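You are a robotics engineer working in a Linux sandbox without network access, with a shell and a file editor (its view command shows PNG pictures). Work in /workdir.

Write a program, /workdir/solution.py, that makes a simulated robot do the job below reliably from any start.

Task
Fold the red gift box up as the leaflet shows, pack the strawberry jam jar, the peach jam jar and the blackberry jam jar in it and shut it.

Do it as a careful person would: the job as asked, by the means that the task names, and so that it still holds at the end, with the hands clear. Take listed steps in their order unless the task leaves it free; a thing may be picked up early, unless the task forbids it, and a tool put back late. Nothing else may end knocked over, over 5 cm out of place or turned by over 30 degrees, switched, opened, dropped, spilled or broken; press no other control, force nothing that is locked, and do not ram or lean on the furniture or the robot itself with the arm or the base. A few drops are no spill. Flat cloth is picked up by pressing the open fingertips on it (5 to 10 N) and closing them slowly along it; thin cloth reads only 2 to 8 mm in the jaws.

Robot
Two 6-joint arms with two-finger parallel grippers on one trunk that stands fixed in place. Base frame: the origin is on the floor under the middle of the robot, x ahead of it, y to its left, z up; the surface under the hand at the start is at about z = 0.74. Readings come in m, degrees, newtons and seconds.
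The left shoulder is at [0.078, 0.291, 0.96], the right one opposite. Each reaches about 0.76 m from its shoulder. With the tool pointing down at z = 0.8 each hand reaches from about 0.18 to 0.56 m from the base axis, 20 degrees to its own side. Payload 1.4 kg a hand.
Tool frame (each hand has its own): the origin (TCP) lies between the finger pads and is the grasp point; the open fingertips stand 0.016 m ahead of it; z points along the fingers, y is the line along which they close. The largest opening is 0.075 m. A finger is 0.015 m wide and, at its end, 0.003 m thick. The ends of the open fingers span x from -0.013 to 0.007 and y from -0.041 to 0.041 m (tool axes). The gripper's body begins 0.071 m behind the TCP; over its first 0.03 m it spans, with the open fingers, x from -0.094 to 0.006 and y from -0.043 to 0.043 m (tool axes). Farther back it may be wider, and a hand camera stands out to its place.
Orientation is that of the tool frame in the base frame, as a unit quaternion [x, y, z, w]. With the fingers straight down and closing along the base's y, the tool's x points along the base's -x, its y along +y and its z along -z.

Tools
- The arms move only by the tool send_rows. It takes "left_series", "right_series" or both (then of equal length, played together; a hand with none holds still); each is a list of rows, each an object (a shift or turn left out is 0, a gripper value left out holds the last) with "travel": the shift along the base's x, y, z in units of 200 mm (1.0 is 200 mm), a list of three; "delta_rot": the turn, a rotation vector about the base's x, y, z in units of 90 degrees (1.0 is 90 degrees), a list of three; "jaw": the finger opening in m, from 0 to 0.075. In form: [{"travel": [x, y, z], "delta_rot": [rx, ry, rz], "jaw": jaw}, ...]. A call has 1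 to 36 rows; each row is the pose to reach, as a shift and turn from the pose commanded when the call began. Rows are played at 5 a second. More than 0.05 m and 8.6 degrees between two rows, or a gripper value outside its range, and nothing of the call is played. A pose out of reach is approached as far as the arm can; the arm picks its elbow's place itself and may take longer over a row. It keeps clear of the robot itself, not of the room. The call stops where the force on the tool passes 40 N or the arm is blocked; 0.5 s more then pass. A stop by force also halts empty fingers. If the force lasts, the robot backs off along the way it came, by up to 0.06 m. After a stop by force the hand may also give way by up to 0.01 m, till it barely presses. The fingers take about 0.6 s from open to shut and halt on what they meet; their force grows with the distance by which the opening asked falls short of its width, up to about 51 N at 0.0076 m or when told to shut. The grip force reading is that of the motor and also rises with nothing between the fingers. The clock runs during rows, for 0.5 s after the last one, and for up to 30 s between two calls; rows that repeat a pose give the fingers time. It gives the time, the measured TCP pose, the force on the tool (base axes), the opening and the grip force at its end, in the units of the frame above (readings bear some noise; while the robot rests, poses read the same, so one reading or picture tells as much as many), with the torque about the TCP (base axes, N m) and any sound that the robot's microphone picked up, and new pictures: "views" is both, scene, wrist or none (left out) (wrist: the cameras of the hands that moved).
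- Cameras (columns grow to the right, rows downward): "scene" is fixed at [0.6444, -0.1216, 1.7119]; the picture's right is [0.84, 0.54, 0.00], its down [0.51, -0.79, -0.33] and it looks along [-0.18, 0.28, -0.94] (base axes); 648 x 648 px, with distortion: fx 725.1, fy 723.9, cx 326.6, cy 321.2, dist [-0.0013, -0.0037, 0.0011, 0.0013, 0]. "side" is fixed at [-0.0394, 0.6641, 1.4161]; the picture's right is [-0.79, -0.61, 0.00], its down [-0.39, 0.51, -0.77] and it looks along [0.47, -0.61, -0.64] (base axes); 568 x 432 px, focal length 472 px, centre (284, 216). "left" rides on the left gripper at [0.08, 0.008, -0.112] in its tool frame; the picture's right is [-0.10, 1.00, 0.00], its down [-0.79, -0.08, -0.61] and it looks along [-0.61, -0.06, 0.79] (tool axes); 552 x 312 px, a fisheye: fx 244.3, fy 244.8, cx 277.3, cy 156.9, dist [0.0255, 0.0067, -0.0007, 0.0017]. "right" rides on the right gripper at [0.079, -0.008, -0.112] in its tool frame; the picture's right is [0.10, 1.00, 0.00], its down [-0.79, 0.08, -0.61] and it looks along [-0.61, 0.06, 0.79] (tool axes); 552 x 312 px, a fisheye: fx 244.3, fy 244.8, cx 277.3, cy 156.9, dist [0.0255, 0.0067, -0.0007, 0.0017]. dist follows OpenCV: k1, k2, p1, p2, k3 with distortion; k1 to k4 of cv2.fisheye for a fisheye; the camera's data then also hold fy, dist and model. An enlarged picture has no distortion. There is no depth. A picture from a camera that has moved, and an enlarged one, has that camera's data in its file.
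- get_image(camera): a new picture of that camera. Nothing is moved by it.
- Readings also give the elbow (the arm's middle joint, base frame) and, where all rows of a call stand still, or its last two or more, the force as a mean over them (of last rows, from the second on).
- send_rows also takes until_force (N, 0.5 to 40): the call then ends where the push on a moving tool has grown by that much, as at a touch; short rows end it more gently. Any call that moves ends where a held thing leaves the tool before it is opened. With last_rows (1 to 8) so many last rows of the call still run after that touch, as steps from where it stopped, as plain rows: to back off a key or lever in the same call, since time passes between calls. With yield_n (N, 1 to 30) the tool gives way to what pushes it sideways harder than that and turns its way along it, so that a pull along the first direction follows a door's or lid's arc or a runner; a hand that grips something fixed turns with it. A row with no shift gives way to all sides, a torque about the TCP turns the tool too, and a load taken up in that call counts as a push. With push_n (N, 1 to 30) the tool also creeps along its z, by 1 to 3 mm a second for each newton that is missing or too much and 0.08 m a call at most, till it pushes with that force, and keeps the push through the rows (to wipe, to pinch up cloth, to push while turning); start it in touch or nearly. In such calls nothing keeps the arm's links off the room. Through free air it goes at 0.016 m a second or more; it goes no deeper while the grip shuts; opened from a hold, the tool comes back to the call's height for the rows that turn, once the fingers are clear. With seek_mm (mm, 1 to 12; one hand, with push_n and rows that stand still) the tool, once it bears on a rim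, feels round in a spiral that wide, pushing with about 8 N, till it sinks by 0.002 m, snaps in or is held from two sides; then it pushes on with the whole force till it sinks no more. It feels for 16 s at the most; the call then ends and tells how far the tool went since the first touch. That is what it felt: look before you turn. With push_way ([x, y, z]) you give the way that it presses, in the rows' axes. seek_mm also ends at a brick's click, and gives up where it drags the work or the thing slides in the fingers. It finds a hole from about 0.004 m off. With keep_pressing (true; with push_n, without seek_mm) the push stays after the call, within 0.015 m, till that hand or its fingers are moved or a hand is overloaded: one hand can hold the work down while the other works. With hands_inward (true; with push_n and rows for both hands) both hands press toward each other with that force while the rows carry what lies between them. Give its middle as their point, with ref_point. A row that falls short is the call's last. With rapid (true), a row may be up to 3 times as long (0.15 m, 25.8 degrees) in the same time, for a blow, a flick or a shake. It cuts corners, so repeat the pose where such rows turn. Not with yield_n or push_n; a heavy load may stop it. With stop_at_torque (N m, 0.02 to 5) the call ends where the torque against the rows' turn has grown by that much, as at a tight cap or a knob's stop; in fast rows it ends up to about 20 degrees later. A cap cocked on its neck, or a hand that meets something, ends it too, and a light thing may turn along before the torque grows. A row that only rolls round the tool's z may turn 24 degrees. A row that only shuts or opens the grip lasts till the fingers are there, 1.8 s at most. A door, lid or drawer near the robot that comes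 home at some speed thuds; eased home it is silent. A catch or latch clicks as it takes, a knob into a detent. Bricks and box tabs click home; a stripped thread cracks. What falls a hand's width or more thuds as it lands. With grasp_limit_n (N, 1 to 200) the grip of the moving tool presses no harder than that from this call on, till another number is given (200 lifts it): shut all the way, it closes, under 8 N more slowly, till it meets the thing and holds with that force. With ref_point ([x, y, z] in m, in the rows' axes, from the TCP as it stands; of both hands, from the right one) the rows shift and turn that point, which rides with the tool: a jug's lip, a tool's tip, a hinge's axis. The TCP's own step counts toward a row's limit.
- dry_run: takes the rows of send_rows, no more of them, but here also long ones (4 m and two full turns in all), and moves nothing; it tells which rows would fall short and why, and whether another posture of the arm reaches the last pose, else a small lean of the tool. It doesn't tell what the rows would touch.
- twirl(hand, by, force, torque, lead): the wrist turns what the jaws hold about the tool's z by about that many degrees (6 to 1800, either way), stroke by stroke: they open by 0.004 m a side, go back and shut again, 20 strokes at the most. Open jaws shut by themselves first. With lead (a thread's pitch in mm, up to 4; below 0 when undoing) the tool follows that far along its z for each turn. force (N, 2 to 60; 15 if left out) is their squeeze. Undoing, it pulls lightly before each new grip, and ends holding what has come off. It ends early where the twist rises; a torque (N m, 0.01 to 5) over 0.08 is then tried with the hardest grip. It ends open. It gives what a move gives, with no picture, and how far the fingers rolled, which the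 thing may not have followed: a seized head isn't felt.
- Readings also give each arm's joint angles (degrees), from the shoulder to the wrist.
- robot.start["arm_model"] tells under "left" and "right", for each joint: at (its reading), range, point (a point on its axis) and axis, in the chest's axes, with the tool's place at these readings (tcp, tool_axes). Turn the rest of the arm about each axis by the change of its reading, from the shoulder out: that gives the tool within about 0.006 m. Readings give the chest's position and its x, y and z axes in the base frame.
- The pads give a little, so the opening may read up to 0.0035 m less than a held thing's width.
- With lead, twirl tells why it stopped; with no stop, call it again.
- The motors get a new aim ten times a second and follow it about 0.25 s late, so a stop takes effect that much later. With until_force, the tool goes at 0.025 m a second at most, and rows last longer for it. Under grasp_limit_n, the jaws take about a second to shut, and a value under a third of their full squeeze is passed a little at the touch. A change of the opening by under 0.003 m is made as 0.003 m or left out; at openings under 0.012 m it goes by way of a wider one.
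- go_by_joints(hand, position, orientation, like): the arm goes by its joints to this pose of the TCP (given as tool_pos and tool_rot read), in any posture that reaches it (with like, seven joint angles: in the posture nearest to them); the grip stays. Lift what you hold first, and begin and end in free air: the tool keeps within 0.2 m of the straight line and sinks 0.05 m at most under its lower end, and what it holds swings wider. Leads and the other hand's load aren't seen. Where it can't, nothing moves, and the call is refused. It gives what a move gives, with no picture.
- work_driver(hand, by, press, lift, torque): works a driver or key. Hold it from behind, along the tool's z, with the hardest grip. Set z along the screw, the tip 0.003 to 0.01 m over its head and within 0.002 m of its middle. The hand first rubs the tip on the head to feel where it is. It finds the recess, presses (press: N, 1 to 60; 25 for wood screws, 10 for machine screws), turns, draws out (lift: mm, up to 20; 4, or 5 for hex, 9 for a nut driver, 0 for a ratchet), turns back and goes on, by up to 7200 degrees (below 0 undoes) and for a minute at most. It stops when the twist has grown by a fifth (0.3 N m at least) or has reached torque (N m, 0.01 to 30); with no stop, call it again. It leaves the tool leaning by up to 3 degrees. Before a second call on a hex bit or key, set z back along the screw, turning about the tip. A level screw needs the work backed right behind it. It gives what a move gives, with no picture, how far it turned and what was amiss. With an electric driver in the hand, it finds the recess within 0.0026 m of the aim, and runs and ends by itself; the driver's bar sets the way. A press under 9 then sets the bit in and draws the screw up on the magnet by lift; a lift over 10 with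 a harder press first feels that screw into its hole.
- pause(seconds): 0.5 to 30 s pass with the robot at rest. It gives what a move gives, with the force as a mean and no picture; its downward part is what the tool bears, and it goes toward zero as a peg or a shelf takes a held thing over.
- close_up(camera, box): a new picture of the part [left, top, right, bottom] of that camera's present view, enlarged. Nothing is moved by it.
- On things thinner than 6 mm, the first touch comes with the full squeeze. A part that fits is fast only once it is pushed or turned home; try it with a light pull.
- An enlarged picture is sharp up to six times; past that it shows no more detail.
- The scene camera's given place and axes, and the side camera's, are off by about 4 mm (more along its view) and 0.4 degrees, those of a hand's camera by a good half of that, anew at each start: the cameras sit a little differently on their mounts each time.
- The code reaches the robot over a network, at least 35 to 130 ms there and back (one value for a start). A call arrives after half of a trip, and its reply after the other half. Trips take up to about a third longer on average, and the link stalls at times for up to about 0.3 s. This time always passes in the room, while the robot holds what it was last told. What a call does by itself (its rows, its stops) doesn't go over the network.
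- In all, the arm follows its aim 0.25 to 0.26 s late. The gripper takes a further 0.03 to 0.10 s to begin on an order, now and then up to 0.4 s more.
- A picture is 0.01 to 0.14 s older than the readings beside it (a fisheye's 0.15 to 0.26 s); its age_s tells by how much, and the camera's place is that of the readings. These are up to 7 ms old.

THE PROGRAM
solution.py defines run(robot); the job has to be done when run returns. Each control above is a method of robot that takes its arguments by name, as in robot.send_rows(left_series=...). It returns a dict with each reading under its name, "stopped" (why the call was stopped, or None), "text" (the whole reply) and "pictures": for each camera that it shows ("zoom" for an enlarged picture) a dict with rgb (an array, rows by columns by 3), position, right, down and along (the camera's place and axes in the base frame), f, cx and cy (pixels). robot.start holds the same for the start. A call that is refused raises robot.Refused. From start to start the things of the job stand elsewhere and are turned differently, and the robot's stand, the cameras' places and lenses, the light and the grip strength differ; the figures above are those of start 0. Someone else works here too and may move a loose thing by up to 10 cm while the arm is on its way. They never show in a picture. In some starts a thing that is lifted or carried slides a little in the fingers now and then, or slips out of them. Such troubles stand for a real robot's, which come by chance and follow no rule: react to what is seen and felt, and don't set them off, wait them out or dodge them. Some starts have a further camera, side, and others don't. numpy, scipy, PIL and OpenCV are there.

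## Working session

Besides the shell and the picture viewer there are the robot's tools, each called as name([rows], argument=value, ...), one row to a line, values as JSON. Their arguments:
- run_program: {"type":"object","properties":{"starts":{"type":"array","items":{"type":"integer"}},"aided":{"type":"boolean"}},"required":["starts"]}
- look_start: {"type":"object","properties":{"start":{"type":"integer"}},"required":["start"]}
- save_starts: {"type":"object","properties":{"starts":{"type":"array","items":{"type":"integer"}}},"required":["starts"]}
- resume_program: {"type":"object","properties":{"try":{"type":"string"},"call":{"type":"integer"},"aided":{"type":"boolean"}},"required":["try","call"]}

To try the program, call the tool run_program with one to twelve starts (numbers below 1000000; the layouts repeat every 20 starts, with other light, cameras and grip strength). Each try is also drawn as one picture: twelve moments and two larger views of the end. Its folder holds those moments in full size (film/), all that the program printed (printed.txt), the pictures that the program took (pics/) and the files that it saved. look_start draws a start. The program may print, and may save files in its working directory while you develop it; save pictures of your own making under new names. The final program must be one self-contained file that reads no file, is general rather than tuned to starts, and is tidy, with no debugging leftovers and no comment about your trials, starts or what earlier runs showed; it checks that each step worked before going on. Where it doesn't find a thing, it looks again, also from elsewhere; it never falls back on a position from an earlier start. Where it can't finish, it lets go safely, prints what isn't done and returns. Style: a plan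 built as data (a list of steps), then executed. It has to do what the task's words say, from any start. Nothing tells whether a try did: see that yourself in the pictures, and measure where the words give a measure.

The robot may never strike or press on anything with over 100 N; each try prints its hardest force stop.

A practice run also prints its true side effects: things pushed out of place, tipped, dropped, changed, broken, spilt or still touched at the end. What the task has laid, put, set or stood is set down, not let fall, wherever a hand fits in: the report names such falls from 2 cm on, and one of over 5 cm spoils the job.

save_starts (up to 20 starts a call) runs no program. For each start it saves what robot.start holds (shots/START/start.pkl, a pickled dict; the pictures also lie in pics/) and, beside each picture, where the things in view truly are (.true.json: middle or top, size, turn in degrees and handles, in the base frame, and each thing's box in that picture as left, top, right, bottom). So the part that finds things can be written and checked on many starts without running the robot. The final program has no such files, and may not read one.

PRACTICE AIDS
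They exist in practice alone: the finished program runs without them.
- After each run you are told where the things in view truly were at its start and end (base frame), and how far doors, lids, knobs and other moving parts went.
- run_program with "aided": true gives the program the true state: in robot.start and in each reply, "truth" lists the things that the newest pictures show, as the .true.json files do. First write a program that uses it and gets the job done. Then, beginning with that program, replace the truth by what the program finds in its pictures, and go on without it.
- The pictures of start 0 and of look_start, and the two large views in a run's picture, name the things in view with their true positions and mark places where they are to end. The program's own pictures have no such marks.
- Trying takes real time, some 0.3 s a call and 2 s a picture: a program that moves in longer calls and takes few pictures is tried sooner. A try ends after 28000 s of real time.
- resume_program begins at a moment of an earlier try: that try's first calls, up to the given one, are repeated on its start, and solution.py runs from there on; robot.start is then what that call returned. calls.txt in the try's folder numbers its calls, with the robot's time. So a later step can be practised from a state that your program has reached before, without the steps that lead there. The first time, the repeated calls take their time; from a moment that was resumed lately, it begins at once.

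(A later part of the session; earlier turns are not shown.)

View /tmp/ends.png

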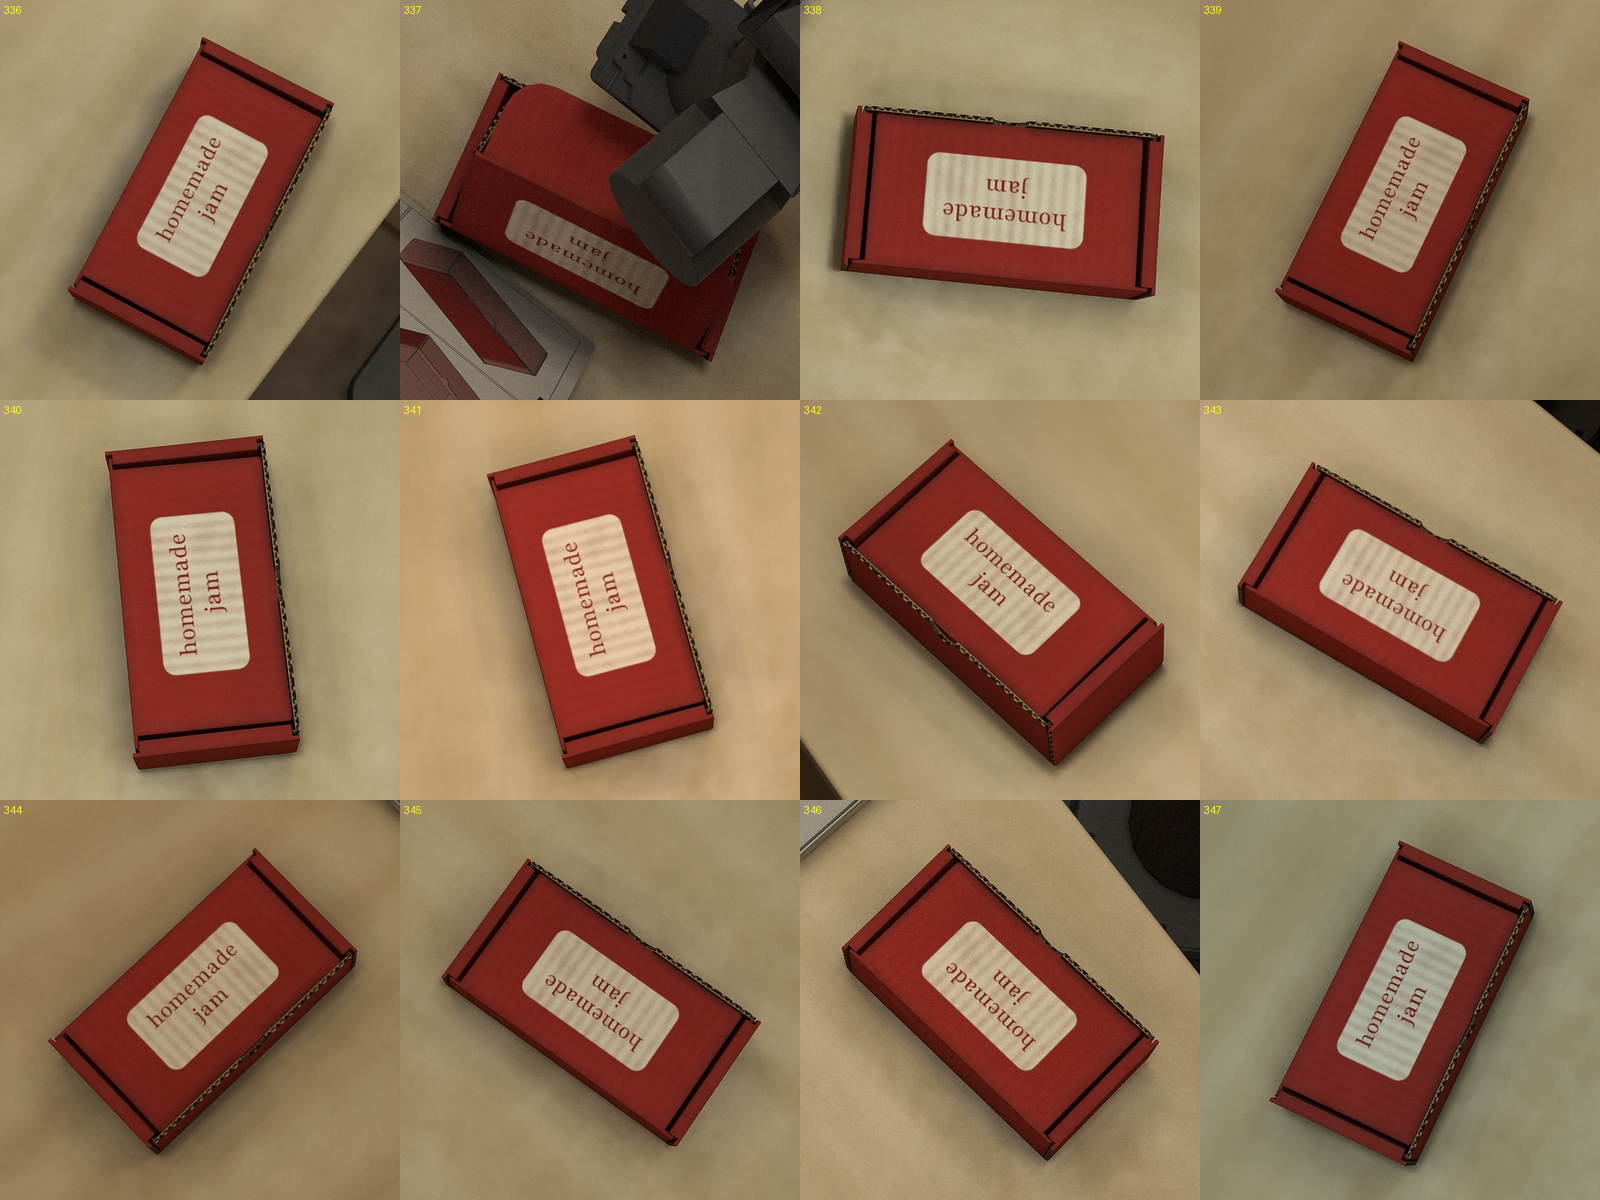

